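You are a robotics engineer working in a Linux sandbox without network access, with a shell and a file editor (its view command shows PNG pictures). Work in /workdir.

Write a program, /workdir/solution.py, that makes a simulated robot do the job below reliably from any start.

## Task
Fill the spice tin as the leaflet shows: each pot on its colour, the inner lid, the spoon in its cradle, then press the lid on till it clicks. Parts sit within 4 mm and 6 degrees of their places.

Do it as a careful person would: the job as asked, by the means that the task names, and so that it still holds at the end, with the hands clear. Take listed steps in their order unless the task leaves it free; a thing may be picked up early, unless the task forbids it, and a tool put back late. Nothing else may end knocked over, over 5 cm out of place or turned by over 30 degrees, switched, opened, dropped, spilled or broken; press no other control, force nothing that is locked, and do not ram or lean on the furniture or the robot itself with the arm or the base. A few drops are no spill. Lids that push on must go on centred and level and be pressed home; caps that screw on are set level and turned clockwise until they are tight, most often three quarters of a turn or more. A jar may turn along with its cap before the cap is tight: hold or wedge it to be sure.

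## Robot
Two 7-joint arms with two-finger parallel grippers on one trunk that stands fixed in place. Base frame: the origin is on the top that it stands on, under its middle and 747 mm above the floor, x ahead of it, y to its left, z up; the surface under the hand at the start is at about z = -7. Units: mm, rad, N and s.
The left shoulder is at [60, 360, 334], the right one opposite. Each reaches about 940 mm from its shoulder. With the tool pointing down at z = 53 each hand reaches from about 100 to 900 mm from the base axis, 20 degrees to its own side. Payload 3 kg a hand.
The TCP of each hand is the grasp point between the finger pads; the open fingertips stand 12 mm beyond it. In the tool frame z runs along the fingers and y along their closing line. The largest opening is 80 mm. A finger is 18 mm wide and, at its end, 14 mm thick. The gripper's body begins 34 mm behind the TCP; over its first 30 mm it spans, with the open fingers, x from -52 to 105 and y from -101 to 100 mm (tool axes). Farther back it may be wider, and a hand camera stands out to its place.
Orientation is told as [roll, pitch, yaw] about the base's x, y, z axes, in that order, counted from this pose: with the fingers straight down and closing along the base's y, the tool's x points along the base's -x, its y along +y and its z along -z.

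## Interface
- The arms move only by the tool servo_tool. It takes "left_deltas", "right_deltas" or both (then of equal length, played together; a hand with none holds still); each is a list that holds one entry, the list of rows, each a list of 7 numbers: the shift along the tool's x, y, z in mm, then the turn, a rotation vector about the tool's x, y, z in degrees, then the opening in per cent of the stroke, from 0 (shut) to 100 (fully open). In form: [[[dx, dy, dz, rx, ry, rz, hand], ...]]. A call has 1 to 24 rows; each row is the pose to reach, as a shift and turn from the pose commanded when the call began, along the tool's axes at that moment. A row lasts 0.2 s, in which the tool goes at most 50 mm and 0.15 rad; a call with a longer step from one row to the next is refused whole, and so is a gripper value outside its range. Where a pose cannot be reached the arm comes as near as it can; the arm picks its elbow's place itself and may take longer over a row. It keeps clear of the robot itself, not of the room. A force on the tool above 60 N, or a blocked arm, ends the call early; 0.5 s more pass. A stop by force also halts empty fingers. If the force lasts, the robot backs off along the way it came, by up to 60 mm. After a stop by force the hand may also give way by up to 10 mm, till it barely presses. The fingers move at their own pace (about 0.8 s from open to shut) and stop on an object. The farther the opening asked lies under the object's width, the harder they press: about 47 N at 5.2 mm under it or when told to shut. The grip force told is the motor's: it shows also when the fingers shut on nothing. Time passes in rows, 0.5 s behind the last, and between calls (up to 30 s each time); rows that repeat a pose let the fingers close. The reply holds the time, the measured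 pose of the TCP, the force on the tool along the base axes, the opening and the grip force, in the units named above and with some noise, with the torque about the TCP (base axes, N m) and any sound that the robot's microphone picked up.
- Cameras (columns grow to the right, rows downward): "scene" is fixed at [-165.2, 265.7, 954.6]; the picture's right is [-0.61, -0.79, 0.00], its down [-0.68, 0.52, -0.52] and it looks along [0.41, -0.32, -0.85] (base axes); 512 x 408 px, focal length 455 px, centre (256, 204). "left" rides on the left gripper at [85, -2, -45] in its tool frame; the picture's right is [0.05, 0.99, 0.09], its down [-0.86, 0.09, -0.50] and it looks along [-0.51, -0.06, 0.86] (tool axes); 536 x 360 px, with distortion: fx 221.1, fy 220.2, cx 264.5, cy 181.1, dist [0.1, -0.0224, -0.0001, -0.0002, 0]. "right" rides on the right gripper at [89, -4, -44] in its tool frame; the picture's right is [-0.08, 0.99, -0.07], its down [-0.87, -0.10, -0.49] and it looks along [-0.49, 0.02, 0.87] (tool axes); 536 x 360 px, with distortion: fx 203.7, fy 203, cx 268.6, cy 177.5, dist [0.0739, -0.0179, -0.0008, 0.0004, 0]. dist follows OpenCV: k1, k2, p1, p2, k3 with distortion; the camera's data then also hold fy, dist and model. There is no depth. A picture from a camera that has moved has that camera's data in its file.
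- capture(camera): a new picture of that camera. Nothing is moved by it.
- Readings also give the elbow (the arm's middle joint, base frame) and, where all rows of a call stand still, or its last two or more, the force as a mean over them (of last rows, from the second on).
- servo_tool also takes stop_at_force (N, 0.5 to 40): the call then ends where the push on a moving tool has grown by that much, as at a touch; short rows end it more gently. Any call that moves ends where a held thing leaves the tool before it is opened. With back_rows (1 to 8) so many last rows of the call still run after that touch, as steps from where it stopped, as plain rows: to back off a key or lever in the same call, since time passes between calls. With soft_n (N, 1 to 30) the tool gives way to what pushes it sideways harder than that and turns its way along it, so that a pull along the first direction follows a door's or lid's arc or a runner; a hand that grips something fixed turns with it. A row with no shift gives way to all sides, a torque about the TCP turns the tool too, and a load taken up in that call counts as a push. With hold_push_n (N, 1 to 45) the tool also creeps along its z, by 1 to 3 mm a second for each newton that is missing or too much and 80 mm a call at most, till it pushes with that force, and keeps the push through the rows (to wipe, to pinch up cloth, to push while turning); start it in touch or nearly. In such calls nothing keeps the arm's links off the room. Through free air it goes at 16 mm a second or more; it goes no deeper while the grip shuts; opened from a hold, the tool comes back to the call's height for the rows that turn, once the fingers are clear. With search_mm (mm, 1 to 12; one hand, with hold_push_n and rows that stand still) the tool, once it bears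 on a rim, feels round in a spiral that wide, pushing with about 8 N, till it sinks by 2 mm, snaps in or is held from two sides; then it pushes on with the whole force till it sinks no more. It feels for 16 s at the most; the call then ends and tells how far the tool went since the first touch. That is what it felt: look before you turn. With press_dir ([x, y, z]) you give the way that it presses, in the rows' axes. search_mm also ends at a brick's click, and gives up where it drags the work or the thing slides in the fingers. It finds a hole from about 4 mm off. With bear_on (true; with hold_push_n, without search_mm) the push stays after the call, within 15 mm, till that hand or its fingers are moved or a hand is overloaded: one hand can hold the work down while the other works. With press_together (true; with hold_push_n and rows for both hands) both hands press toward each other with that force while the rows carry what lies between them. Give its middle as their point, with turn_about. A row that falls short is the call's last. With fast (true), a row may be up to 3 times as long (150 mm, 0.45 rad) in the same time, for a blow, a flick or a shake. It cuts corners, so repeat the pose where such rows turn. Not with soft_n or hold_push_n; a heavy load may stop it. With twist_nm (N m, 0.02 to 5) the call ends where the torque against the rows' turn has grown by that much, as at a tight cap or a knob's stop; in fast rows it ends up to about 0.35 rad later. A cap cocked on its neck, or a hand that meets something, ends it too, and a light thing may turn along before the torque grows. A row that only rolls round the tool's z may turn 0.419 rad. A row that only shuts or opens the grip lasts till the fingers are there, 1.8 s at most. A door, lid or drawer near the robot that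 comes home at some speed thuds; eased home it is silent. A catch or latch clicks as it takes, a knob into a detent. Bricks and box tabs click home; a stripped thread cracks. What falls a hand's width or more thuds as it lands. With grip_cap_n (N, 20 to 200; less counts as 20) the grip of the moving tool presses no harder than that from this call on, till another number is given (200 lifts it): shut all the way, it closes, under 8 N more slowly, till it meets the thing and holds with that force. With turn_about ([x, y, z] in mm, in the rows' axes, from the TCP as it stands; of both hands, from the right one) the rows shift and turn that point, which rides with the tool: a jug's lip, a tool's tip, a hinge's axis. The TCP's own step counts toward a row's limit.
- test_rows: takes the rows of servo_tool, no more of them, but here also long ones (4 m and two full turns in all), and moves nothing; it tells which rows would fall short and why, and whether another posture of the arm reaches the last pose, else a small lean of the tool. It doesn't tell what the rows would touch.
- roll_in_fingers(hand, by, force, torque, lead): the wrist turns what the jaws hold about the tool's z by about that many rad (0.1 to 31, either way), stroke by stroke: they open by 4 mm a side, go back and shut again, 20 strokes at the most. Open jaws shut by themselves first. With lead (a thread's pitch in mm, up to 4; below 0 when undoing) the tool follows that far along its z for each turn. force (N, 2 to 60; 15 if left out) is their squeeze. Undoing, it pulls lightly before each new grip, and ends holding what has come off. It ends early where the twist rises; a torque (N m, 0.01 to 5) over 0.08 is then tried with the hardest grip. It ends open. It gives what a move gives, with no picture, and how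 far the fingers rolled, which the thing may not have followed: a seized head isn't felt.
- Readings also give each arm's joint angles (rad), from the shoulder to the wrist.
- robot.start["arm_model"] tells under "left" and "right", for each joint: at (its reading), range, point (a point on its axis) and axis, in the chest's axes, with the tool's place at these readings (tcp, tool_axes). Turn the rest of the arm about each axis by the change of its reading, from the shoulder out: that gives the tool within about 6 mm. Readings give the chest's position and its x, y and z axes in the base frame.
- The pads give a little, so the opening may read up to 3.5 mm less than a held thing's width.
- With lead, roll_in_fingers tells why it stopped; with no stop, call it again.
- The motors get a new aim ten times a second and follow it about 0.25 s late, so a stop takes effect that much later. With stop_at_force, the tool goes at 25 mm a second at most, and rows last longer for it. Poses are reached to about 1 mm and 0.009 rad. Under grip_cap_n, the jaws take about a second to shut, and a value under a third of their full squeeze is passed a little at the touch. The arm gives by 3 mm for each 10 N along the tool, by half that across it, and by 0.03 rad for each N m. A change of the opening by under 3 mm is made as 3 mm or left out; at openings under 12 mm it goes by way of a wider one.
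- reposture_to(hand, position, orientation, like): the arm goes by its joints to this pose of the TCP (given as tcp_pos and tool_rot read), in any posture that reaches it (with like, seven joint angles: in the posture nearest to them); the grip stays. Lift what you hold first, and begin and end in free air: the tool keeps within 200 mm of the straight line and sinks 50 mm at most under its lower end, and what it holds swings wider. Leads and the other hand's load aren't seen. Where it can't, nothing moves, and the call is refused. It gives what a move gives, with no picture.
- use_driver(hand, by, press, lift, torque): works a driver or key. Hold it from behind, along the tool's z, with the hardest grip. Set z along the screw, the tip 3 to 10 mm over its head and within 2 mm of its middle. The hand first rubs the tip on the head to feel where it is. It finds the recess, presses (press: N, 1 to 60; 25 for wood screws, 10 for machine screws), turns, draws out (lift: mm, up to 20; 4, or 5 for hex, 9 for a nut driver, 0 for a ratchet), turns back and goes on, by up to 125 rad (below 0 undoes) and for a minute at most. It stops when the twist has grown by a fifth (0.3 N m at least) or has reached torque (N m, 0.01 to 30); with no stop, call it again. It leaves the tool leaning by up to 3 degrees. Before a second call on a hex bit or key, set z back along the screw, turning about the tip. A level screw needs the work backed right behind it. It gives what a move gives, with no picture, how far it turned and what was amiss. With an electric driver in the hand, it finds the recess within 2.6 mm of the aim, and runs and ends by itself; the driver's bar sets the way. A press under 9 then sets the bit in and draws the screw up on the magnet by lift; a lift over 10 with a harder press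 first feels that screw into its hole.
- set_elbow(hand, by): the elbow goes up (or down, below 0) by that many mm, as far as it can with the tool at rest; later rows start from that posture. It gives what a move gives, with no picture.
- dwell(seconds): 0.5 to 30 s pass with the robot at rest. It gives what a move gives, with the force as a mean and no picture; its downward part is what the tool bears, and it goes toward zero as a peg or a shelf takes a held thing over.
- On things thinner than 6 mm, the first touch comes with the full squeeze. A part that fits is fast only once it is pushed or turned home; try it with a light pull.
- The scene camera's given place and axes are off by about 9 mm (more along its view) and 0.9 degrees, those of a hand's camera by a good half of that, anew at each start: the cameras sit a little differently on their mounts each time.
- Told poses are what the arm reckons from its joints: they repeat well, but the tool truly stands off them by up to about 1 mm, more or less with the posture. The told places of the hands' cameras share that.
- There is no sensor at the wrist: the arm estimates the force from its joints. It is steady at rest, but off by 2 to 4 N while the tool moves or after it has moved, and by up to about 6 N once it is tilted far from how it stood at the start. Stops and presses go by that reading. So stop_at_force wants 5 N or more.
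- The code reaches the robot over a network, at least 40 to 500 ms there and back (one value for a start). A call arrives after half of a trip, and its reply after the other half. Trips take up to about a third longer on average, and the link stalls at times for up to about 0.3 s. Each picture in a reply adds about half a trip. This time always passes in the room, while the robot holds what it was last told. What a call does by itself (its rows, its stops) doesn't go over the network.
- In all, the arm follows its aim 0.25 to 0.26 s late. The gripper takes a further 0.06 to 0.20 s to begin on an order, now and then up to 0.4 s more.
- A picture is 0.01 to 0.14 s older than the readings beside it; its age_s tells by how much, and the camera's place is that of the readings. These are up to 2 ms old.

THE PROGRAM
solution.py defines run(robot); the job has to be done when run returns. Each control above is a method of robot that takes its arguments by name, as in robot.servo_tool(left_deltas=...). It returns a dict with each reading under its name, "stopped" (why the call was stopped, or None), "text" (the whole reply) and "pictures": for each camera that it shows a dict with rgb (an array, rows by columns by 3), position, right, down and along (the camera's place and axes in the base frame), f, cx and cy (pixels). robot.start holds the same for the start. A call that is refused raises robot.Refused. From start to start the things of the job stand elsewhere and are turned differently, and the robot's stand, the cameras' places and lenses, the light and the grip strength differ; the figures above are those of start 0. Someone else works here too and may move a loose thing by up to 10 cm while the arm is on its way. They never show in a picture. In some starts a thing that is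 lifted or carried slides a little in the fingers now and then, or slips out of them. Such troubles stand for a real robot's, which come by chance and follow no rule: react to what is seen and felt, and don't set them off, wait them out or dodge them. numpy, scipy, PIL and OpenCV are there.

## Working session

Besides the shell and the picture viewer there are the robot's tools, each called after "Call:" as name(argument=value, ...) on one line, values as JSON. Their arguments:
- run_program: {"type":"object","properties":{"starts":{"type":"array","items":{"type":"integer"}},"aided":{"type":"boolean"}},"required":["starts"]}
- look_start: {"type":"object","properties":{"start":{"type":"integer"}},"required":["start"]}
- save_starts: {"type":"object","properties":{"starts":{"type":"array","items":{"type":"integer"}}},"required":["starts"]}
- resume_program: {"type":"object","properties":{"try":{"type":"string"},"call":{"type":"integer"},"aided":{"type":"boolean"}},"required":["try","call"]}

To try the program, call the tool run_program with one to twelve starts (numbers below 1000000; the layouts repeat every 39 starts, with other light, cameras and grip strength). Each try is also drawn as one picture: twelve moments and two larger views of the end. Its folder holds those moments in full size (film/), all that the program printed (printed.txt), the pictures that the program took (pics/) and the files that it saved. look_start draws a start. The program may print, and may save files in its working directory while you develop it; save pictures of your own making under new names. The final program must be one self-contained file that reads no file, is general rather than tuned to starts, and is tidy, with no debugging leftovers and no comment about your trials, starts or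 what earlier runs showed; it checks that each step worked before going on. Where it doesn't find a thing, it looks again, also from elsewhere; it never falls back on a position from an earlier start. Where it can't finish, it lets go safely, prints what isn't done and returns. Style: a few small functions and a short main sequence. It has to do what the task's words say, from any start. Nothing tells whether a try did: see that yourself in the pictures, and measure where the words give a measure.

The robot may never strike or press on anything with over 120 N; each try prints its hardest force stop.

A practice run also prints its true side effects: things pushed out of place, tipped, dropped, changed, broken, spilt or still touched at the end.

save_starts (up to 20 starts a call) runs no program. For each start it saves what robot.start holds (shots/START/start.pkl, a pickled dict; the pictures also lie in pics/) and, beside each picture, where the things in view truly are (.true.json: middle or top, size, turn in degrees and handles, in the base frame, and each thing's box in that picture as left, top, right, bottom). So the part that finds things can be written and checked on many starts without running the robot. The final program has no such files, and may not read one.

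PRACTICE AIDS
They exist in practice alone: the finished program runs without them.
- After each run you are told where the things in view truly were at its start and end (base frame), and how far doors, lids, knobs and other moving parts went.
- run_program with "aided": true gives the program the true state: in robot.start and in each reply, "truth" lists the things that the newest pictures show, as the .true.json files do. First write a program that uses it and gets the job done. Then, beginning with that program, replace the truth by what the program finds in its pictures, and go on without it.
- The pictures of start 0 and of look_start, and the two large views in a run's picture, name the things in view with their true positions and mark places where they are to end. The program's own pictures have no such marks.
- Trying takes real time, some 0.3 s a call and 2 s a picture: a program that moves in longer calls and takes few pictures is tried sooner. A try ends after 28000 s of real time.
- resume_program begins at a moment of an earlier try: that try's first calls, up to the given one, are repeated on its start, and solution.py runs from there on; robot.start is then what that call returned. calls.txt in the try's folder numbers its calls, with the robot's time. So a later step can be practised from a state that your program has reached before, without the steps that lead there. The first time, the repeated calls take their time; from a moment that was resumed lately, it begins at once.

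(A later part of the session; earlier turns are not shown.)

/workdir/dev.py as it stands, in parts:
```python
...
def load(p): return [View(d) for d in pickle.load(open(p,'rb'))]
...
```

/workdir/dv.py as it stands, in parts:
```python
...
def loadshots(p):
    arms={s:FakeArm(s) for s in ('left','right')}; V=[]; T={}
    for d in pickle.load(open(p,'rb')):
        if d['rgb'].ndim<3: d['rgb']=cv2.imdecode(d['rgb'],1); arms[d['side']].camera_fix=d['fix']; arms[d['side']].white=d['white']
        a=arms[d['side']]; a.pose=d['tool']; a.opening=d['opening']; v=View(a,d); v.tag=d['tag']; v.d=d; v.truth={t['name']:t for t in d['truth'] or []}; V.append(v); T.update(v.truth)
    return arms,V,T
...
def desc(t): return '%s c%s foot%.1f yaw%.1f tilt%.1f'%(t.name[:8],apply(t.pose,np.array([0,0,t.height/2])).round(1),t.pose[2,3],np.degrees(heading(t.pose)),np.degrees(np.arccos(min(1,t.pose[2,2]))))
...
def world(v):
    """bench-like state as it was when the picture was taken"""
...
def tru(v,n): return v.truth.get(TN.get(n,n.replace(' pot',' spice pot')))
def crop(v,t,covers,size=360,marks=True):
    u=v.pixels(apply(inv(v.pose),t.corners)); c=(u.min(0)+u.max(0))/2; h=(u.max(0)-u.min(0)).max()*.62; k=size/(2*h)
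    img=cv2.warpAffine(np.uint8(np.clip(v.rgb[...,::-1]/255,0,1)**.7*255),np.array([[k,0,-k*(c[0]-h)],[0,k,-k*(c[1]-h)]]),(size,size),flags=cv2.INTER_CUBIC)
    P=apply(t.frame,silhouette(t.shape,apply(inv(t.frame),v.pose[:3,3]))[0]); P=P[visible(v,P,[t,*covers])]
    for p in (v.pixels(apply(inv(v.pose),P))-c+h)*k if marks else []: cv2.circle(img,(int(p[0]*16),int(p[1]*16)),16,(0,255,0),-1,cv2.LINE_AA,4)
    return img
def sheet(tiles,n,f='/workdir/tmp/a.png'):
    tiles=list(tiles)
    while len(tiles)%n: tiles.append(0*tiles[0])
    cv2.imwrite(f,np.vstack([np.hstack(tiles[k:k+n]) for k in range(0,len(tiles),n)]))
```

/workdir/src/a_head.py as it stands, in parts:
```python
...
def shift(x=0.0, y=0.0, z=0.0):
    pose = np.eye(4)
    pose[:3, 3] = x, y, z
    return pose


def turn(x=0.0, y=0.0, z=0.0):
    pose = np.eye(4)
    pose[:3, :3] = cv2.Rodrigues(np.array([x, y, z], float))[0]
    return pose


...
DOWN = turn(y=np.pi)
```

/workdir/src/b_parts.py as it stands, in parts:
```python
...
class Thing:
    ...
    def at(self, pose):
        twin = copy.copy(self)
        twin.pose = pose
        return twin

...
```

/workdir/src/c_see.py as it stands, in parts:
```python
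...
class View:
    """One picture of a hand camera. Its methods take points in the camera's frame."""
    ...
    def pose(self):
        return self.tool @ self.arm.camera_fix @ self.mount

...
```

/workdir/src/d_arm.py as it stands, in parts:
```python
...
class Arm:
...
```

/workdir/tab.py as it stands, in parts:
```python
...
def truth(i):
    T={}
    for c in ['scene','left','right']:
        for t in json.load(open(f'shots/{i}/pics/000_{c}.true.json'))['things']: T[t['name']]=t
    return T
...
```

```bash
cd /workdir && cat src/z_tail.py mk.sh lg.py; cat runs/011_start35/log.txt | cut -c1-400; cat runs/011_start35/calls.txt | cut -c1-300
```

```text
# ======== development log
import pickle as _pk, time as _tm, traceback as _tb
np.set_printoptions(precision=1, suppress=True, linewidth=200)
_LOG = open('log.txt', 'w'); _S = dict(clock=0, truth={}, shots=[], bench=None)
def _log(*a): print('%6.1f' % _S['clock'], *a, file=_LOG, flush=True)
def _desc(t): return '%s c%s yaw%.1f tilt%.1f' % (t.name, t.middle, np.degrees(heading(t.pose)), np.degrees(np.arccos(min(1, t.pose[2, 2])))) if t.pose is not None else t.name + ' MISSING'
def _true(t):
    n = {'tin': 'steel spice tin', 'lid': 'spice tin lid', 'inner lid': 'flat inner lid', 'spoon': 'brass spice spoon'}.get(t.name, t.name.replace(' pot', ' spice pot'))
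    x = _S['truth'].get(n)
    if not x: return ''
    if t.pose is None: return 'TRUE %s tilt %s' % (x['centre'], x['tilt'])
    return 'ERR %s%s ttilt %s' % (t.middle - x['centre'], '' if t.shape.is_round else ' dyaw %.1f' % np.degrees(wrap(heading(t.pose) - np.radians(x['yaw']))), x['tilt'])
def _extra(r): return ' | '.join(l for l in r['text'].split('\n') if not l.startswith(('left_', 'right_', 'chest', 'left joints', 'right joints', 'clock')))[:230].replace('the force on the tool changed by as much as was asked; the commanded pose now lies on the row\'s line, as far along as the tool got', 'TOUCH')
class _Spy:
    def __init__(s, r): s.r = r; s.start = r.start; s.Refused = r.Refused
    def __getattr__(s, name):
        def call(**k):
            try: r = getattr(s.r, name)(**k)
            except s.Refused as e: _log('   REFUSED', name, e); raise
            _S['clock'] = r.get('clock', _S['clock'])
            side = k.get('hand') or k.get('camera') or ('left' if 'left_deltas' in k else 'right')
            if name == 'capture':
                _S['truth'].update({t['name']: t for t in r.get('truth') or []})
                b = _S['bench']; a = [a for a in b.arms if a.side == side][0]
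                d = dict(r['pictures'][side], side=side, tool=a.pose, opening=a.opening, truth=r.get('truth'), tag=_S['clock'], fix=a.camera_fix, white=a.white,
                         things={t.name: t.pose for t in [b.tin] + b.parts if t}, scale=b.tin and b.tin.scale, seated=[t.name for t in b.seated], layout=b.layout)
                d['rgb'] = cv2.imencode('.png', d['rgb'])[1]; _S['shots'].append(d)
            elif name == 'test_rows':
                if 'short' in r['text']: _log('     test', r['text'][:200])
            else:
                _log('    ', name[:5], side[0], np.array(r[side + '_tcp_pos']), 'rot', np.degrees(r[side + '_tool_rot']).round(), 'F', np.array(r[side + '_force']), 'w', r[side + '_opening'], 'q', np.array(r[side + '_joint angles']), _extra(r))
            return r
        return call
def _wrap(name, before=None, after=None):
    f = globals()[name]
    def g(*a, **k):
        if before: _log(before(*a, **k))
        t0 = _tm.process_time(); r = f(*a, **k)
        if after: _log(after(r, *a, **k), '(%.1fs)' % (_tm.process_time() - t0))
        return r
    globals()[name] = g
_fit = refit
def refit(*a, **k):
    r = _fit(*a, **k); _S['score'] = r[1]; _S['mm'] = -1; return r
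_mm = mismatch
def mismatch(*a):
    _S['mm'] = _mm(*a); return _S['mm']
_wrap('track', after=lambda r, b, t, *a, **k: '  track%s #%d %s sc%.2f mm%.2f %s %s' % (' held' * (t is b.arm.load), len(_S['shots']) - 1, 'ok' if r else 'LOST', _S['score'], _S['mm'], _desc(t), _true(t)))
_wrap('seek', after=lambda r, b, t, *a: '  SEEK #%d %s %s %s' % (len(_S['shots']) - 1, r, _desc(t), _true(t)))
_wrap('measure_tin', after=lambda r, *a: '  measure s%.3f sc%.2f %s %s' % (r[0].scale, r[1], _desc(r[0]), _true(r[0])))
_wrap('find_everything', after=lambda r, b: 'FOUND\n' + '\n'.join('         found %s %s' % (_desc(t), _true(t)) for t in [b.tin] + b.parts))
_wrap('put_in', before=lambda b, p: 'PUT ' + p.name)
_wrap('next_move', after=lambda r, b, p: '  move %s' % r[0].side + ('' if r[1] is None else ' STOPOVER %s' % r[1][:3, 3]))
_wrap('lower', after=lambda r, b, p, g, *a: '  lower %s dz %.1f' % ('ok' if r else 'JAM', p.pose[2, 3] - g[2, 3]))
_wrap('is_seated', after=lambda r, b, p: '  seated? %s %s' % (r, np.array(p.offset(b.seat(p)))))
def _tinit(s, m): Exception.__init__(s, m); _log('TROUBLE', m)
Trouble.__init__ = _tinit
_binit = Bench.__init__
def _bi(s, r): _binit(s, r); _S['bench'] = s
Bench.__init__ = _bi
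_run = run
def run(robot):
    try: _run(_Spy(robot))
    except Exception: _log(_tb.format_exc()); print(_tb.format_exc()[-600:])
    _log('END cpu', _tm.process_time()); _pk.dump(_S['shots'], open('shots.pkl', 'wb'))
#!/bin/bash
cd /workdir; cat src/[a-h]_*.py > solution.py; [ "$1" = dev ] && cat src/z_tail.py >> solution.py; [ -n "$2" ] && cat $2 >> solution.py; python3 -m py_compile solution.py; wc -l solution.py
#!/usr/bin/env python3
"""compact summary of dev logs"""
import sys,re,glob,numpy as np
for d in sorted(sum((glob.glob(f'/workdir/runs/{a}*') for a in sys.argv[1:]),[])):
    print('==',d.split('/')[-1]); line=''; errs=[]; tests=0
    for l in open(d+'/log.txt'):
        w=l.split()
        if not w: continue
        if 'PUT' in l: print(line); line='%s %s:'%(w[0][:-2],w[2]); continue
        m=re.search(r'ERR \[([^]]*)\]',l); e=np.abs(np.array(m.group(1).split(),float)).max() if m else 0
        if ' test ' in l: tests+=1; continue
        if tests and w[1] not in('servo',): line+=' t%d'%tests; tests=0
        if 'measure' in l: line+=' %s/%s'%(w[2],w[3])
        elif w[0]=='found':
            if e>2.5 or 'MISSING' in l: line+=' ['+' '.join(w[1:])+']'
        elif ' track' in l:
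            m=re.search(r'track( held)? #(\d+) (\w+) sc(\S+) mm(\S+) (\w+)',l); h,n,ok,sc,mm,nm=m.groups()
            tl=re.search(r' tilt(\S+).*ttilt (\d+)',l); dt=abs(float(tl.group(1))-float(tl.group(2))) if tl else 0
            if ok=='LOST' and sc=='0.00': line+=' -'
            elif ok=='LOST' or e>2 or float(sc)<.55 or float(mm)>.42 or dt>3: line+=' {#%s %s%s %s sc%s mm%s e%.1f dt%.0f}'%(n,nm,h or '',ok,sc,mm,e,dt)
        elif 'SEEK' in l: line+=' <'+re.sub(r'\s+',' ',l.strip())+'>'
        elif ' move ' in l and 'TROUBLE' not in l: line+=' '+(w[2][0].upper() if 'STOP' not in l else ' '.join(w[2:-1]))
        elif ' lower' in l: line+=' %s%s'%('dz' if w[2]=='ok' else 'JAM',w[4])
        elif 'seated?' in l:
            v=np.array(re.search(r'\[([^]]*)\]',l).group(1).split(),float)
            if v[0]<30: line+=' %s%.1f/%.1f'%('=' if w[2]=='True' else 'NOT',*v)
        elif 'TROUBLE' in l or 'REFUSED' in l: line+=' !!'+' '.join(w)[:150]+'!!'
        elif len(w)>1 and w[1]=='repos': line+=' ~'
        elif 'heard' in l: line+=' ('+re.search(r'heard: [^|]*',l).group(0).strip()+')'
        elif 'END' in l: line+=' END '+w[0]+' cpu '+w[3][:4]
        elif len(w)>1 and w[1] not in('servo','FOUND'): line+='\n'+l.rstrip()
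    print(line)
   0.9      servo r [603.9  84.8 320.1] rot [ 0.  0. -0.] F [-0.4  1.1  1.2] w 79.9 q [ 0.6  0.5  0.1  1.4 -0.   1.2  0.7] 
   3.4      repos r [ 566.7 -531.2  388.5] rot [ -8.   3. -37.] F [1.3 4.9 0.3] w 79.9 q [ 0.3 -0.  -0.6  1.9 -0.1  1.3  0.4] stops so far: 1, the hardest at 444 N | stopped (right hand): the force on the tool passed its limit at 444 N (the readings are from after the stop); the commanded pose is now the measured one
   4.4      servo l [347.8 460.4 319.8] rot [0. 0. 0.] F [ 0.2 -0.9  0.2] w 79.9 q [ 0.  -0.8 -0.4  2.8 -0.3  1.2 -0.1] stops so far: 1, the hardest at 444 N
   7.9      servo l [334.8 637.3 302.9] rot [-0. 17. 69.] F [ 0.  -0.9 -0.3] w 79.9 q [-0.2 -0.3 -0.6  2.4 -0.   1.3  0.5] stops so far: 1, the hardest at 444 N
  11.8      servo l [386.1 559.1 320.1] rot [ 0. 29. -0.] F [ 0.   2.  -1.6] w 79.9 q [ 0.  -0.2 -0.4  2.3 -0.3  1.5 -0.3] stops so far: 1, the hardest at 444 N
  15.6      servo l [369.7 341.1 324.1] rot [ 0. 23. 52.] F [-0.5  0.1 -1.1] w 79.9 q [ 0.1 -0.6 -0.2  2.6  0.2  1.4  0.8] stops so far: 1, the hardest at 444 N
  19.7      servo l [430.  199.7 239.6] rot [-0. 43. -0.] F [-1.3  2.1 -2.9] w 79.9 q [ 0.3  0.1 -0.   2.1  0.2  1.6  0.2] stops so far: 1, the hardest at 444 N
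  23.6      servo l [347.9 -45.9 300.4] rot [  0.  29. -80.] F [ 0.4  1.9 -1.2] w 79.9 q [ 0.7  0.2  0.4  1.9 -0.2  1.6 -0.3] stops so far: 1, the hardest at 444 N
  25.0      servo l [347.8 -45.5 319.6] rot [  0.  29. -80.] F [0.7 1.7 0.4] w 79.9 q [ 0.7  0.2  0.4  1.9 -0.2  1.6 -0.3] stops so far: 1, the hardest at 444 N
  29.4      repos l [232.6 881.7 319.4] rot [-0.  0. 72.] F [0.1 0.2 0.1] w 79.9 q [ 0.5 -0.1 -1.8  2.1 -0.1  1.   0.1] stops so far: 1, the hardest at 444 N
  30.8      repos r [ 554.  -534.   384.7] rot [ -9.   3. -38.] F [0.7 0.7 1.2] w 79.9 q [ 0.3 -0.1 -0.6  2.  -0.2  1.3  0.4] stops so far: 2, the hardest at 444 N | stopped (right hand): the force on the tool passed its limit at 60 N (the readings are from after the stop); the commanded pose is now the measured one
  32.6      servo r [ 520.7 -537.7  375.4] rot [-11.   4. -42.] F [-0.4  1.9  1.7] w 79.9 q [ 0.3 -0.1 -0.5  2.1 -0.2  1.3  0.5] stops so far: 3, the hardest at 444 N | stopped in row 4 (right hand): the force on the tool passed its limit at 62 N (the readings are from after the stop); the commanded pose is now the measured one
  32.6 TROUBLE the right arm stopped: stopped in row 4 (right hand): the force on the tool passed its limit at 62 N (the readings are from after the stop); the commanded pose is now the measured one
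  32.6 END cpu 0.427606789
1 0.9 s servo_tool
2 3.4 s reposture_to
3 4.4 s servo_tool
4 4.7 s test_rows
5 7.9 s servo_tool
6 8.1 s capture
7 8.6 s test_rows
8 11.8 s servo_tool
9 12.0 s capture
10 12.5 s test_rows
11 15.6 s servo_tool
12 15.9 s capture
13 16.4 s test_rows
14 19.7 s servo_tool
15 20.0 s capture
16 20.4 s test_rows
17 23.6 s servo_tool
18 23.9 s capture
19 25.0 s servo_tool
20 29.4 s reposture_to
21 30.8 s reposture_to
22 31.1 s test_rows
23 32.6 s servo_tool
```

View /workdir/runs/011_start35/film.png

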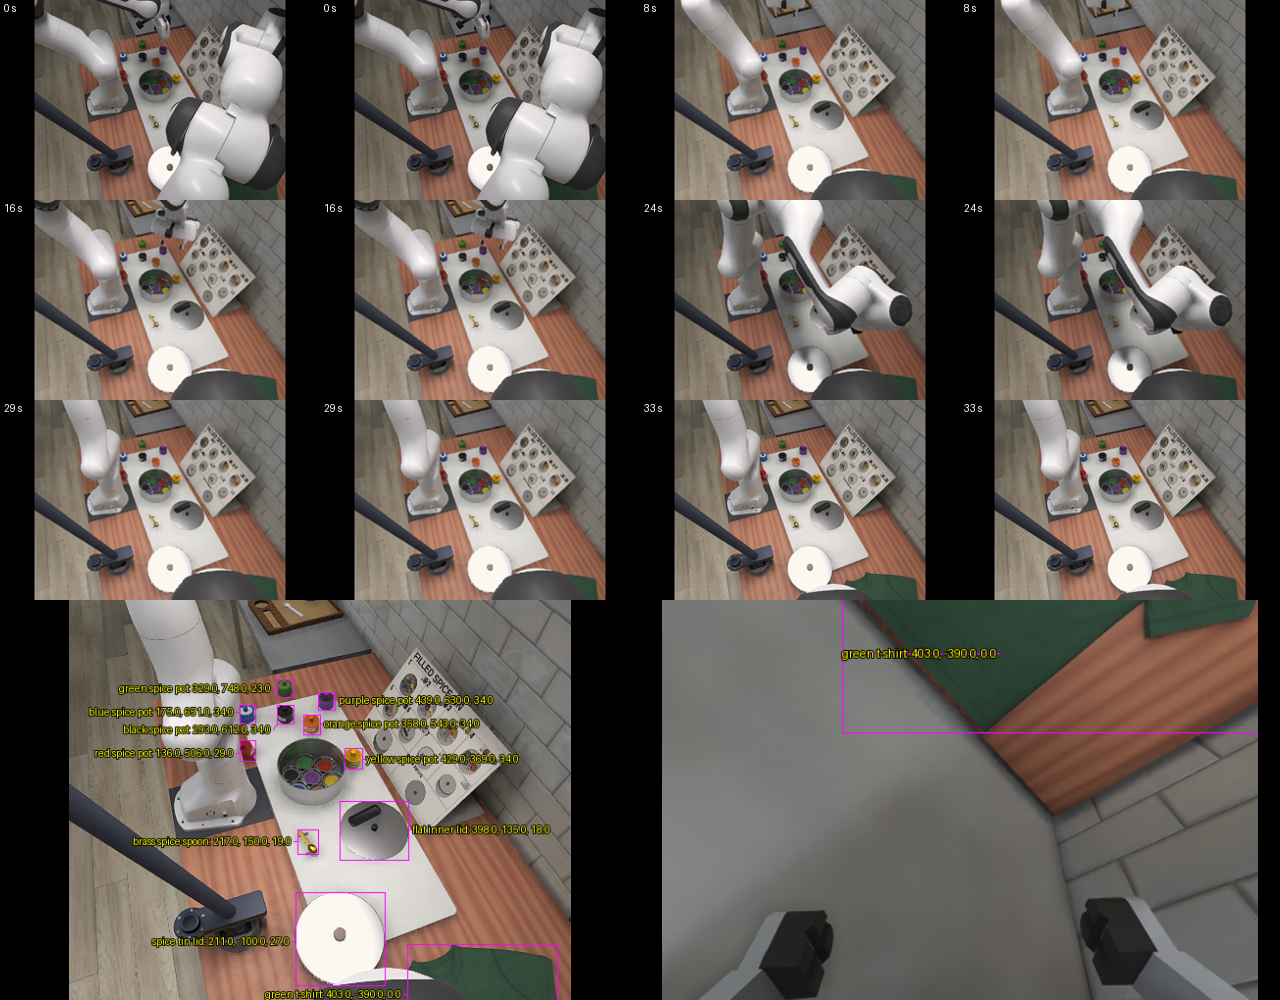

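```bash
cd /workdir && cat tab.py dv.py | head -120; cat tmp/t4.py; python3 - <<'E'
import pickle,json,glob,numpy as np
from tab import truth
for i in range(39):
    s=pickle.load(open(f'shots/{i}/start.pkl','rb')); t=truth(i)
    tin=t.get('steel spice tin'); 
    others=[(k,[int(v) for v in x['centre']]) for k,x in t.items() if not any(w in k for w in ('spice','inner lid'))]
    print(i,[int(v) for v in s['left_tcp_pos']],[int(v) for v in s['right_tcp_pos']], tin and (tin['centre'],tin['yaw']), others)
E
```

```text
import json,pickle,numpy as np,cv2
def truth(i):
    T={}
    for c in ['scene','left','right']:
        for t in json.load(open(f'shots/{i}/pics/000_{c}.true.json'))['things']: T[t['name']]=t
    return T
if __name__=='__main__':
  for i in range(40):
    T=truth(i); s=pickle.load(open(f'shots/{i}/start.pkl','rb'))
    sc=s['pictures']['scene']
    f=lambda n:(' '.join('%d'%v for v in T[n]['centre'])+'|'+' '.join('%d'%v for v in T[n]['size'])+'|y%d t%d'%(T[n]['yaw'],T[n]['tilt'])) if n in T else '-'
    print(i,'cam',sc['position'].round(),sc['f'],sc['rgb'].shape[:2],'TIN',f('steel spice tin'),'IN',f('flat inner lid'),'SP',f('brass spice spoon'),'LID',f('spice tin lid'))
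    ex=[n for n in T if 'pot' not in n and n not in('steel spice tin','flat inner lid','brass spice spoon','spice tin lid','leaflet','white prep board')]
    if ex: print('   extra',ex)
"""offline helpers built on the real source"""
import pickle,time,glob,json,sys,os
for f in sorted(glob.glob('/workdir/src/[a-h]_*.py')): exec(compile(open(f).read(),f,'exec'))
np.set_printoptions(precision=2,suppress=True,linewidth=200)
class FakeArm:
    def __init__(s,side): s.side=side; s.camera_fix=np.eye(4); s.white=np.full(3,170.)
def loadshots(p):
    arms={s:FakeArm(s) for s in ('left','right')}; V=[]; T={}
    for d in pickle.load(open(p,'rb')):
        if d['rgb'].ndim<3: d['rgb']=cv2.imdecode(d['rgb'],1); arms[d['side']].camera_fix=d['fix']; arms[d['side']].white=d['white']
        a=arms[d['side']]; a.pose=d['tool']; a.opening=d['opening']; v=View(a,d); v.tag=d['tag']; v.d=d; v.truth={t['name']:t for t in d['truth'] or []}; V.append(v); T.update(v.truth)
    return arms,V,T
def draw(v,things,k=2,covers=()):
    img=cv2.resize(np.uint8(v.rgb[...,::-1]),None,fx=k,fy=k,interpolation=cv2.INTER_CUBIC)
    for t in things:
        P=apply(t.frame,silhouette(t.shape,apply(inv(t.frame),v.pose[:3,3]))[0]); P=P[visible(v,P,[t,*covers])]
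        for u in (v.pixels(apply(inv(v.pose),P))+.5)*k-.5: cv2.circle(img,(int(u[0]*16),int(u[1]*16)),12,(0,255,0),-1,cv2.LINE_AA,4)
    return img
def desc(t): return '%s c%s foot%.1f yaw%.1f tilt%.1f'%(t.name[:8],apply(t.pose,np.array([0,0,t.height/2])).round(1),t.pose[2,3],np.degrees(heading(t.pose)),np.degrees(np.arccos(min(1,t.pose[2,2]))))
SH={'tin':TIN,'inner lid':INNER_LID,'spoon':SPOON,'lid':LID}
TN={'tin':'steel spice tin','lid':'spice tin lid','inner lid':'flat inner lid','spoon':'brass spice spoon'}
def world(v):
    """bench-like state as it was when the picture was taken"""
    d=v.d; v.arm.camera_fix=d['fix']; v.arm.white=d['white']
    b=Bench.__new__(Bench); W=dict(zip('purple orange yellow red green black blue'.split(),WELLS))
    col={'tin':None,'inner lid':POT_COLOURS['black'],'spoon':BRASS,'lid':WALNUT}; st={'tin':None,'inner lid':shift(z=LEDGE),'spoon':CRADLE,'lid':shift(z=LID_SEAT)}
    for c in W: col[c+' pot']=POT_COLOURS[c]; st[c+' pot']=shift(*W[c],FLOOR)
    b.T={n:Thing(n,SH.get(n,POT),d['scale'],p,col[n],st[n]) for n,p in d['things'].items()}
    b.tin=b.T['tin']; b.parts=[t for n,t in b.T.items() if n!='tin']; b.seated=[b.T[n] for n in d['seated']]; b.layout=d['layout']
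    b.arm=v.arm; v.arm.look=lambda:v; v.arm.load=None; b.dead_ends=[]
    return b
def tru(v,n): return v.truth.get(TN.get(n,n.replace(' pot',' spice pot')))
def crop(v,t,covers,size=360,marks=True):
    u=v.pixels(apply(inv(v.pose),t.corners)); c=(u.min(0)+u.max(0))/2; h=(u.max(0)-u.min(0)).max()*.62; k=size/(2*h)
    img=cv2.warpAffine(np.uint8(np.clip(v.rgb[...,::-1]/255,0,1)**.7*255),np.array([[k,0,-k*(c[0]-h)],[0,k,-k*(c[1]-h)]]),(size,size),flags=cv2.INTER_CUBIC)
    P=apply(t.frame,silhouette(t.shape,apply(inv(t.frame),v.pose[:3,3]))[0]); P=P[visible(v,P,[t,*covers])]
    for p in (v.pixels(apply(inv(v.pose),P))-c+h)*k if marks else []: cv2.circle(img,(int(p[0]*16),int(p[1]*16)),16,(0,255,0),-1,cv2.LINE_AA,4)
    return img
def sheet(tiles,n,f='/workdir/tmp/a.png'):
    tiles=list(tiles)
    while len(tiles)%n: tiles.append(0*tiles[0])
    cv2.imwrite(f,np.vstack([np.hstack(tiles[k:k+n]) for k in range(0,len(tiles),n)]))
import sys; sys.path.insert(0,'/workdir')
from dv import *
from tab import truth
class Rb: pass
def mkbench(i):
    T=truth(i)
    if 'steel spice tin' not in T: return None
    r=Rb(); r.start=pickle.load(open(f'shots/{i}/start.pkl','rb')); b=Bench(r)
    t=T['steel spice tin']; s=t['size'][0]/200
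    def P(t,h): return shift(*t['centre'][:2],t['centre'][2]-t['size'][2]/2)@turn(z=np.radians(t['yaw']))
    b.tin=Thing('tin',TIN,s,P(t,0)); b.layout=b.tin.pose
    W=dict(zip('purple orange yellow red green black blue'.split(),WELLS))
    for n,tn,S,seat in [(c,c+' spice pot',POT,shift(*W[c],4)) for c in POT_COLOURS]+[('inner','flat inner lid',INNER_LID,shift(z=60)),('spoon','brass spice spoon',SPOON,CRADLE),('lid','spice tin lid',LID,shift(z=64))]:
        if tn in T: b.parts.append(Thing(n,S,s,P(T[tn],0),None,seat))
    return b
if __name__=='__main__':
  for i in range(39):
    b=mkbench(i)
    if not b: continue
    out=[]; t0=time.time(); b.arm=b.arms[0]
    for p in b.parts:
        a=best_arm(b,p,b.seat(p))
        if a is None:
            try: st=stopover(b,p); out.append(p.name[:3]+':RELAY')
            except Trouble: out.append(p.name[:3]+':NONE')
        else:
            c,tk,lv=b.options(a,p,b.seat(p))[0]; b.arm=a
            out.append('%s:%s%d/%d'%(p.name[:3],a.side[0].upper(),c,round(np.degrees(np.arcsin(lv[2,0])))))
        p.pose=b.seat(p)
    print(i,b.tin.pose[:2,3].round(),' '.join(out),round(time.time()-t0,1))
0 [474, 263, 337] [548, -190, 270] ([331.0, -82.0, 44.0], -88.0) [('leaflet', [654, -156, 126]), ('white prep board', [362, -157, 2])]
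1 [436, 319, 345] [543, -59, 281] ([298.0, -68.0, 39.0], -90.0) [('leaflet', [612, -151, 124]), ('white prep board', [328, -144, 0])]
2 [432, 359, 352] [558, -115, 357] ([293.0, -61.0, 45.0], -87.0) [('leaflet', [613, -121, 129]), ('white prep board', [325, -134, 5])]
3 [193, 758, 301] [589, 113, 261] None [('leaflet', [632, 327, 126]), ('white prep board', [348, 308, 2])]
4 [450, 361, 337] [580, -58, 311] ([312.0, -98.0, 42.0], -95.0) [('leaflet', [619, -202, 124]), ('white prep board', [335, -177, 0])]
5 [330, 473, 357] [618, 69, 267] ([345.0, 161.0, 47.0], -95.0) [('leaflet', [649, 57, 132]), ('white prep board', [366, 83, 9])]
6 [536, 417, 304] [676, -81, 260] ([348.0, -40.0, 36.0], -92.0) [('leaflet', [662, -107, 123]), ('white prep board', [375, -115, -1])]
7 [551, 285, 325] [672, -194, 261] None [('leaflet', [593, -197, 127]), ('white prep board', [309, -177, 4])]
8 [495, 487, 268] [519, 0, 314] ([338.0, -8.0, 49.0], -85.0) [('leaflet', [660, -63, 132]), ('white prep board', [373, -84, 8])]
9 [495, 454, 336] [655, 0, 322] ([331.0, -28.0, 44.0], -90.0) [('leaflet', [639, -114, 130]), ('white prep board', [360, -104, 6])]
10 [467, 481, 300] [553, -76, 341] ([331.0, 8.0, 43.0], -89.0) [('leaflet', [648, -61, 128]), ('white prep board', [361, -69, 4])]
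11 [528, 420, 260] [575, -138, 265] ([316.0, -91.0, 46.0], -93.0) [('leaflet', [628, -167, 131]), ('white prep board', [342, -168, 7])]
12 [500, 368, 308] [625, -84, 293] ([331.0, -38.0, 44.0], -89.0) [('leaflet', [650, -101, 126]), ('white prep board', [361, -112, 3])]
13 [502, 329, 266] [506, -128, 320] ([324.0, -78.0, 47.0], -91.0) [('leaflet', [637, -163, 130]), ('white prep board', [352, -158, 6])]
14 [500, 387, 319] [694, -359, 240] None [('leaflet', [644, -80, 132])]
15 [382, 560, 349] [542, 103, 290] ([302.0, 319.0, 47.0], -88.0) [('leaflet', [620, 240, 131]), ('white prep board', [335, 246, 7])]
16 [516, 396, 253] [617, -40, 356] ([324.0, -58.0, 40.0], -86.0) [('leaflet', [643, -175, 127])]
17 [510, 353, 360] [639, -126, 355] None [('leaflet', [627, -181, 129])]
18 [506, 169, 297] [583, -221, 266] ([337.0, -74.0, 44.0], -94.0) [('leaflet', [644, -172, 128]), ('white prep board', [360, -151, 5])]
19 [521, 442, 354] [484, 21, 257] ([320.0, -39.0, 36.0], -85.0) [('leaflet', [640, -90, 123]), ('white prep board', [356, -115, -1])]
20 [538, 330, 350] [627, -94, 337] ([320.0, -48.0, 45.0], -83.0) [('leaflet', [640, -86, 129]), ('white prep board', [357, -120, 5])]
21 [557, 327, 284] [662, -152, 283] ([299.0, -92.0, 46.0], -91.0) [('leaflet', [613, -109, 129]), ('white prep board', [327, -168, 5])]
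22 [419, 494, 301] [547, 59, 270] ([302.0, -6.0, 46.0], -91.0) [('leaflet', [614, -85, 132]), ('white prep board', [329, -81, 9])]
23 [537, 309, 278] [574, -176, 283] ([259.0, -52.0, 41.0], -84.0) [('leaflet', [573, -116, 128]), ('white prep board', [294, -123, 4])]
24 [433, 548, 361] [547, 22, 282] ([323.0, 306.0, 39.0], -88.0) [('leaflet', [640, 241, 126]), ('white prep board', [355, 229, 2])]
25 [503, 414, 339] [639, -57, 349] ([333.0, -68.0, 41.0], -92.0) [('leaflet', [646, -133, 127])]
26 [482, 348, 302] [624, -85, 354] None [('leaflet', [628, -110, 129])]
27 [344, 451, 343] [484, 19, 314] ([306.0, 429.0, 45.0], -91.0) [('white prep board', [335, 349, 4]), ('leaflet', [620, 346, 128])]
28 [563, 365, 259] [637, -204, 358] None [('leaflet', [657, -76, 123])]
29 [363, 521, 336] [482, 55, 366] ([332.0, 190.0, 47.0], -90.0) [('leaflet', [644, 93, 131]), ('white prep board', [362, 115, 7])]
30 [527, 415, 269] [517, -73, 338] ([327.0, -51.0, 47.0], -88.0) [('leaflet', [637, -127, 132]), ('white prep board', [357, -130, 9])]
31 [422, 496, 282] [483, 30, 292] ([306.0, 260.0, 46.0], -86.0) [('leaflet', [622, 203, 131]), ('white prep board', [338, 186, 8])]
32 [582, 367, 330] [636, -238, 274] None [('leaflet', [617, -162, 125]), ('white prep board', [325, -146, 2])]
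33 [496, 265, 290] [616, -114, 339] ([330.0, -49.0, 44.0], -90.0) [('leaflet', [644, -122, 128]), ('white prep board', [360, -124, 4])]
34 [408, 494, 363] [565, 88, 330] ([350.0, 342.0, 43.0], -92.0) [('leaflet', [668, 259, 126]), ('white prep board', [376, 264, 3])]
35 [347, 460, 303] [604, 85, 302] ([295.0, 349.0, 44.0], -89.0) [('leaflet', [609, 294, 130]), ('white prep board', [325, 274, 7])]
36 [549, 350, 284] [663, -167, 357] None [('leaflet', [634, -180, 124])]
37 [610, 334, 315] [577, -166, 292] ([310.0, -66.0, 42.0], -84.0) [('leaflet', [633, -206, 126]), ('white prep board', [346, -138, 2])]
38 [519, 322, 309] [450, -180, 261] ([301.0, -82.0, 43.0], -95.0) [('leaflet', [606, -191, 126]), ('white prep board', [323, -164, 3])]
```

```bash
cd /workdir && python3 - <<'E'
import cv2,numpy as np
ids=[3,5,15,24,27,29,31,34,35]
tiles=[]
for i in ids:
    row=[]
    for c in ['left','right']:
        im=cv2.imread(f'shots/{i}/pics/000_{c}.png'); im=cv2.resize(im,(360,242)); cv2.putText(im,f'{i}{c[0]}',(3,18),0,.6,(0,255,255),2); row.append(im)
    tiles.append(np.hstack(row))
tiles.append(0*tiles[0])
cv2.imwrite('tmp/a.png',np.vstack([np.hstack(tiles[k:k+2]) for k in range(0,10,2)]))
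tiles=[]
for i in ids+[0,7,23]:
    im=cv2.imread(f'shots/{i}/pics/000_scene.png'); im=cv2.resize(im,(360,287)); cv2.putText(im,f'{i}',(3,18),0,.6,(0,255,255),2); tiles.append(im)
cv2.imwrite('tmp/b.png',np.vstack([np.hstack(tiles[k:k+4]) for k in range(0,12,4)]))
E
```

```text
(no output)
```

View /workdir/tmp/a.png

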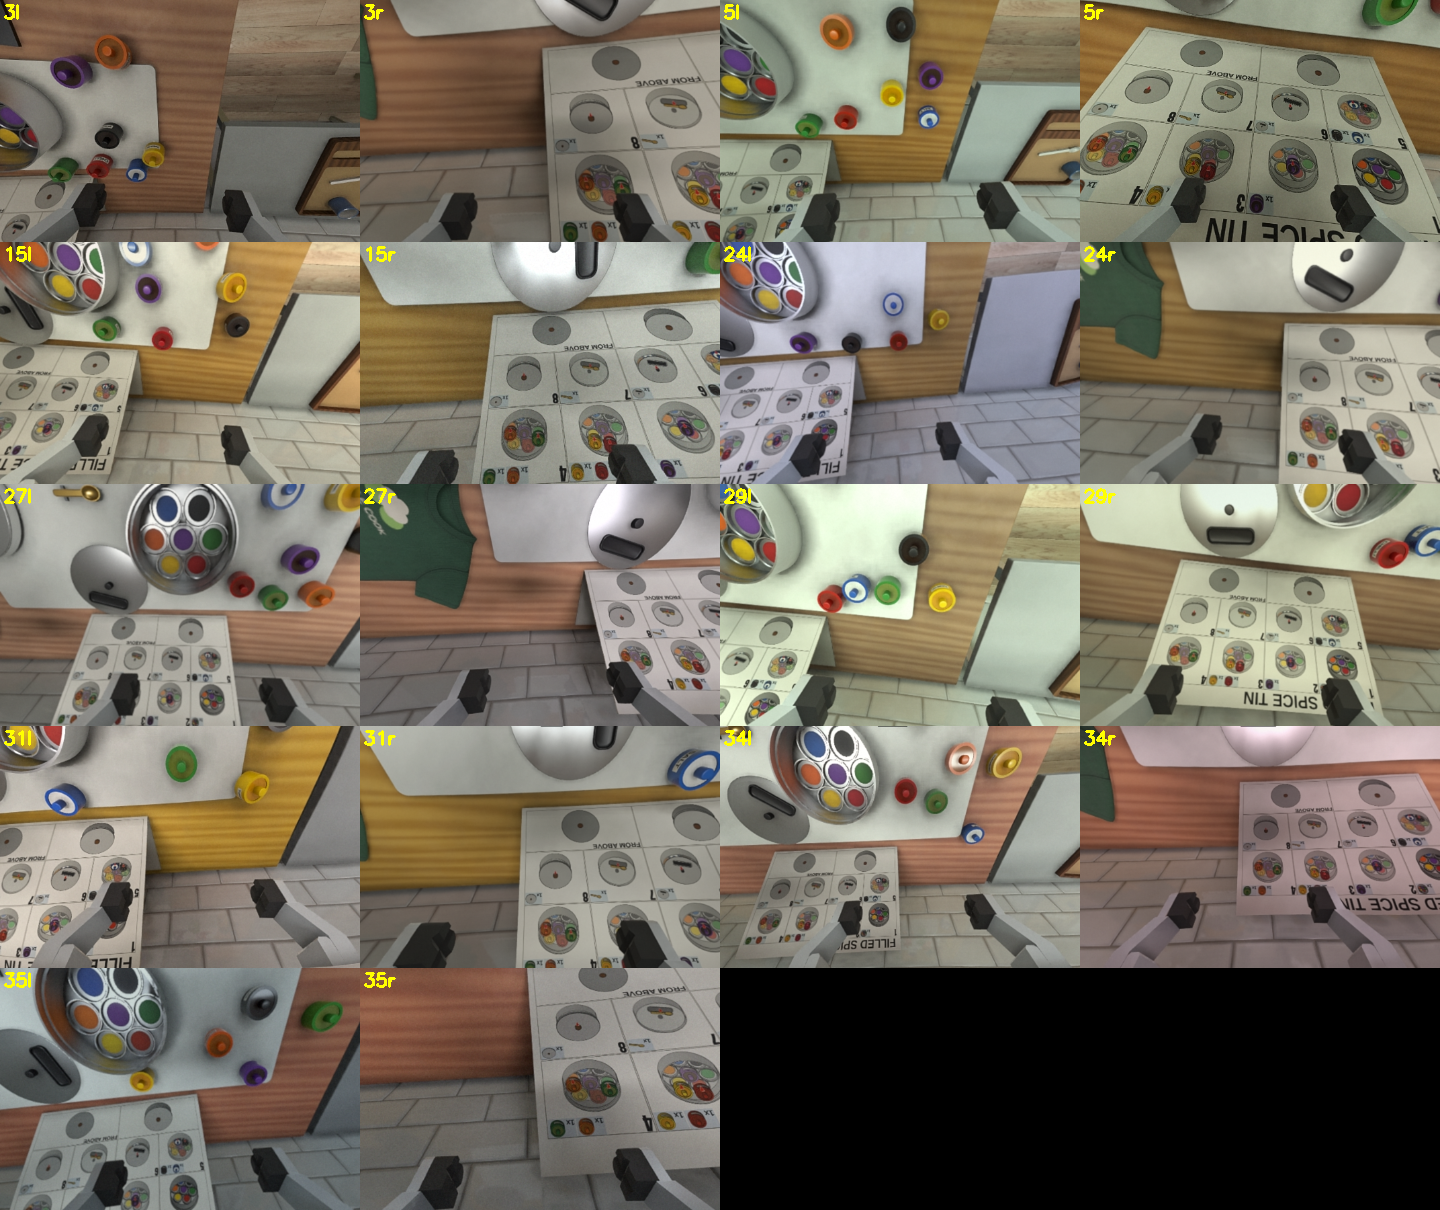

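View /workdir/tmp/b.png

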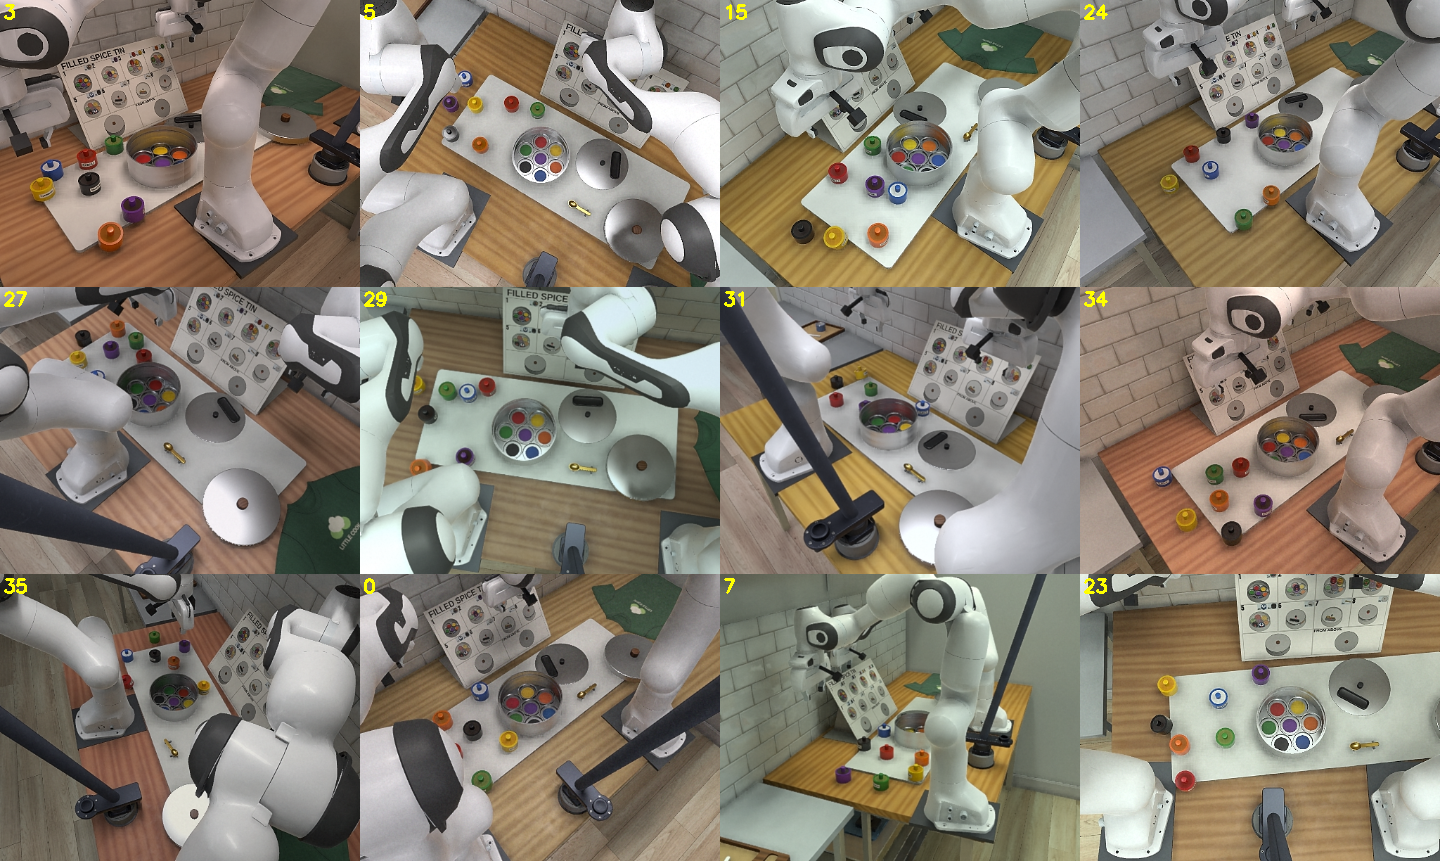

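```bash
cd /workdir && cat > tmp/t9.py <<'E'
import sys; sys.path.insert(0,'/workdir')
from dv import *
# wall corner in start 35
s=pickle.load(open('shots/35/start.pkl','rb'))
class R: start=s
a=Arm(R,'right'); v=View(a,s['pictures']['right'])
P=shift(520.7,-537.7,375.4); P[:3,:3]=Rotation.from_euler('xyz',[-11,4,-42],degrees=True).as_matrix()@DOWN[:3,:3]; v.tool=P
for u in [(353,191),(162,0),(535,90)]:
    n=cv2.undistortPoints(np.array([[u]],float),np.array([[v.focal[0],0,v.centre[0]],[0,v.focal[1],v.centre[1]],[0,0,1]]),np.array(v.distortion))[0,0]
    d=v.pose[:3,:3]@np.r_[n,1]; e=v.pose[:3,3]; print(e+d*(-2-e[2])/d[2])
tiles=[]
for run,ids in (('011_start8',[50,51,55,59,60,64]),('011_start21',[62,67,72,77,79,81])):
    arms,V,T=loadshots(f'runs/{run}/shots.pkl')
    for i in ids:
        v=V[i]; b=world(V[min(i+1,len(V)-1)]); sp=b.T['spoon']; t=tru(v,'spoon')
        tp=sp.at(shift(*t['centre'])@turn(z=np.radians(t['yaw']))@shift(z=-sp.height/2))
        print(i,t['centre'],t['size'],t['yaw'],t['tilt'],desc(sp),b.tin.pose[2,3],b.tin.scale)
        im=crop(v,tp,[],300); cv2.putText(im,str(i),(3,18),0,.6,(0,0,255),2); tiles.append(im)
sheet(tiles,4)
E
python3 tmp/t9.py
```

```text
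[ 740.41 -599.85   -2.  ]
[ 306.18 -625.18   -2.  ]
[ 739.51 -321.71   -2.  ]
50 [298.0, -210.0, 19.0] [90.0, 25.0, 8.0] 81.0 5 spoon c[ 298.9 -207.9   12.6] foot8.5 yaw80.9 tilt3.5 10.495100161560366 1.0290965209002638
51 [298.0, -210.0, 19.0] [90.0, 25.0, 8.0] 81.0 5 spoon c[ 298.3 -207.6   15.9] foot11.8 yaw80.1 tilt11.5 10.495100161560366 1.0290965209002638
55 [298.0, -210.0, 19.0] [90.0, 25.0, 8.0] 81.0 5 spoon c[417.8 240.1 146.1] foot142.0 yaw-175.0 tilt0.2 10.495100161560366 1.0290965209002638
59 [422.0, 241.0, 15.0] [90.0, 25.0, 8.0] -175.0 0 spoon c[426.7 241.5   8. ] foot3.9 yaw-174.7 tilt0.0 10.495100161560373 1.0290965209002638
60 [422.0, 241.0, 15.0] [90.0, 25.0, 8.0] -175.0 0 spoon c[432.3 242.4   8.1] foot4.0 yaw-175.1 tilt0.0 10.495100161560373 1.0290965209002638
64 [422.0, 241.0, 15.0] [90.0, 25.0, 8.0] -175.0 0 spoon c[432.4 242.3   8.1] foot4.0 yaw-175.2 tilt0.0 10.495100161560373 1.0290965209002638
62 [217.0, -290.0, 19.0] [90.0, 24.0, 8.0] -91.0 0 spoon c[ 215.9 -289.2   13.8] foot9.8 yaw-91.4 tilt6.3 7.707963738772023 1.022576298014373
67 [217.0, -290.0, 19.0] [90.0, 24.0, 8.0] -91.0 0 spoon c[ 217.6 -289.3   11.2] foot7.1 yaw-89.4 tilt1.8 7.70796373877203 1.022576298014373
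72 [318.0, -332.0, 12.0] [90.0, 24.0, 8.0] -1.0 0 spoon c[ 323.  -332.6    0.1] foot-4.0 yaw-1.7 tilt4.6 7.707963738772023 1.022576298014373
77 [318.0, -332.0, 12.0] [90.0, 24.0, 8.0] -1.0 0 spoon c[248.4 -86.5 143.5] foot139.4 yaw-92.8 tilt0.1 7.707963738772023 1.022576298014373
79 [250.0, -86.0, 79.0] [90.0, 24.0, 8.0] -93.0 0 spoon c[250.4 -84.8  81.6] foot77.5 yaw-93.2 tilt1.7 7.70796373877203 1.022576298014373
81 [250.0, -86.0, 79.0] [90.0, 24.0, 8.0] -93.0 0 spoon c[250.3 -85.3  81.5] foot77.5 yaw-93.2 tilt0.0 7.70796373877203 1.022576298014373
```

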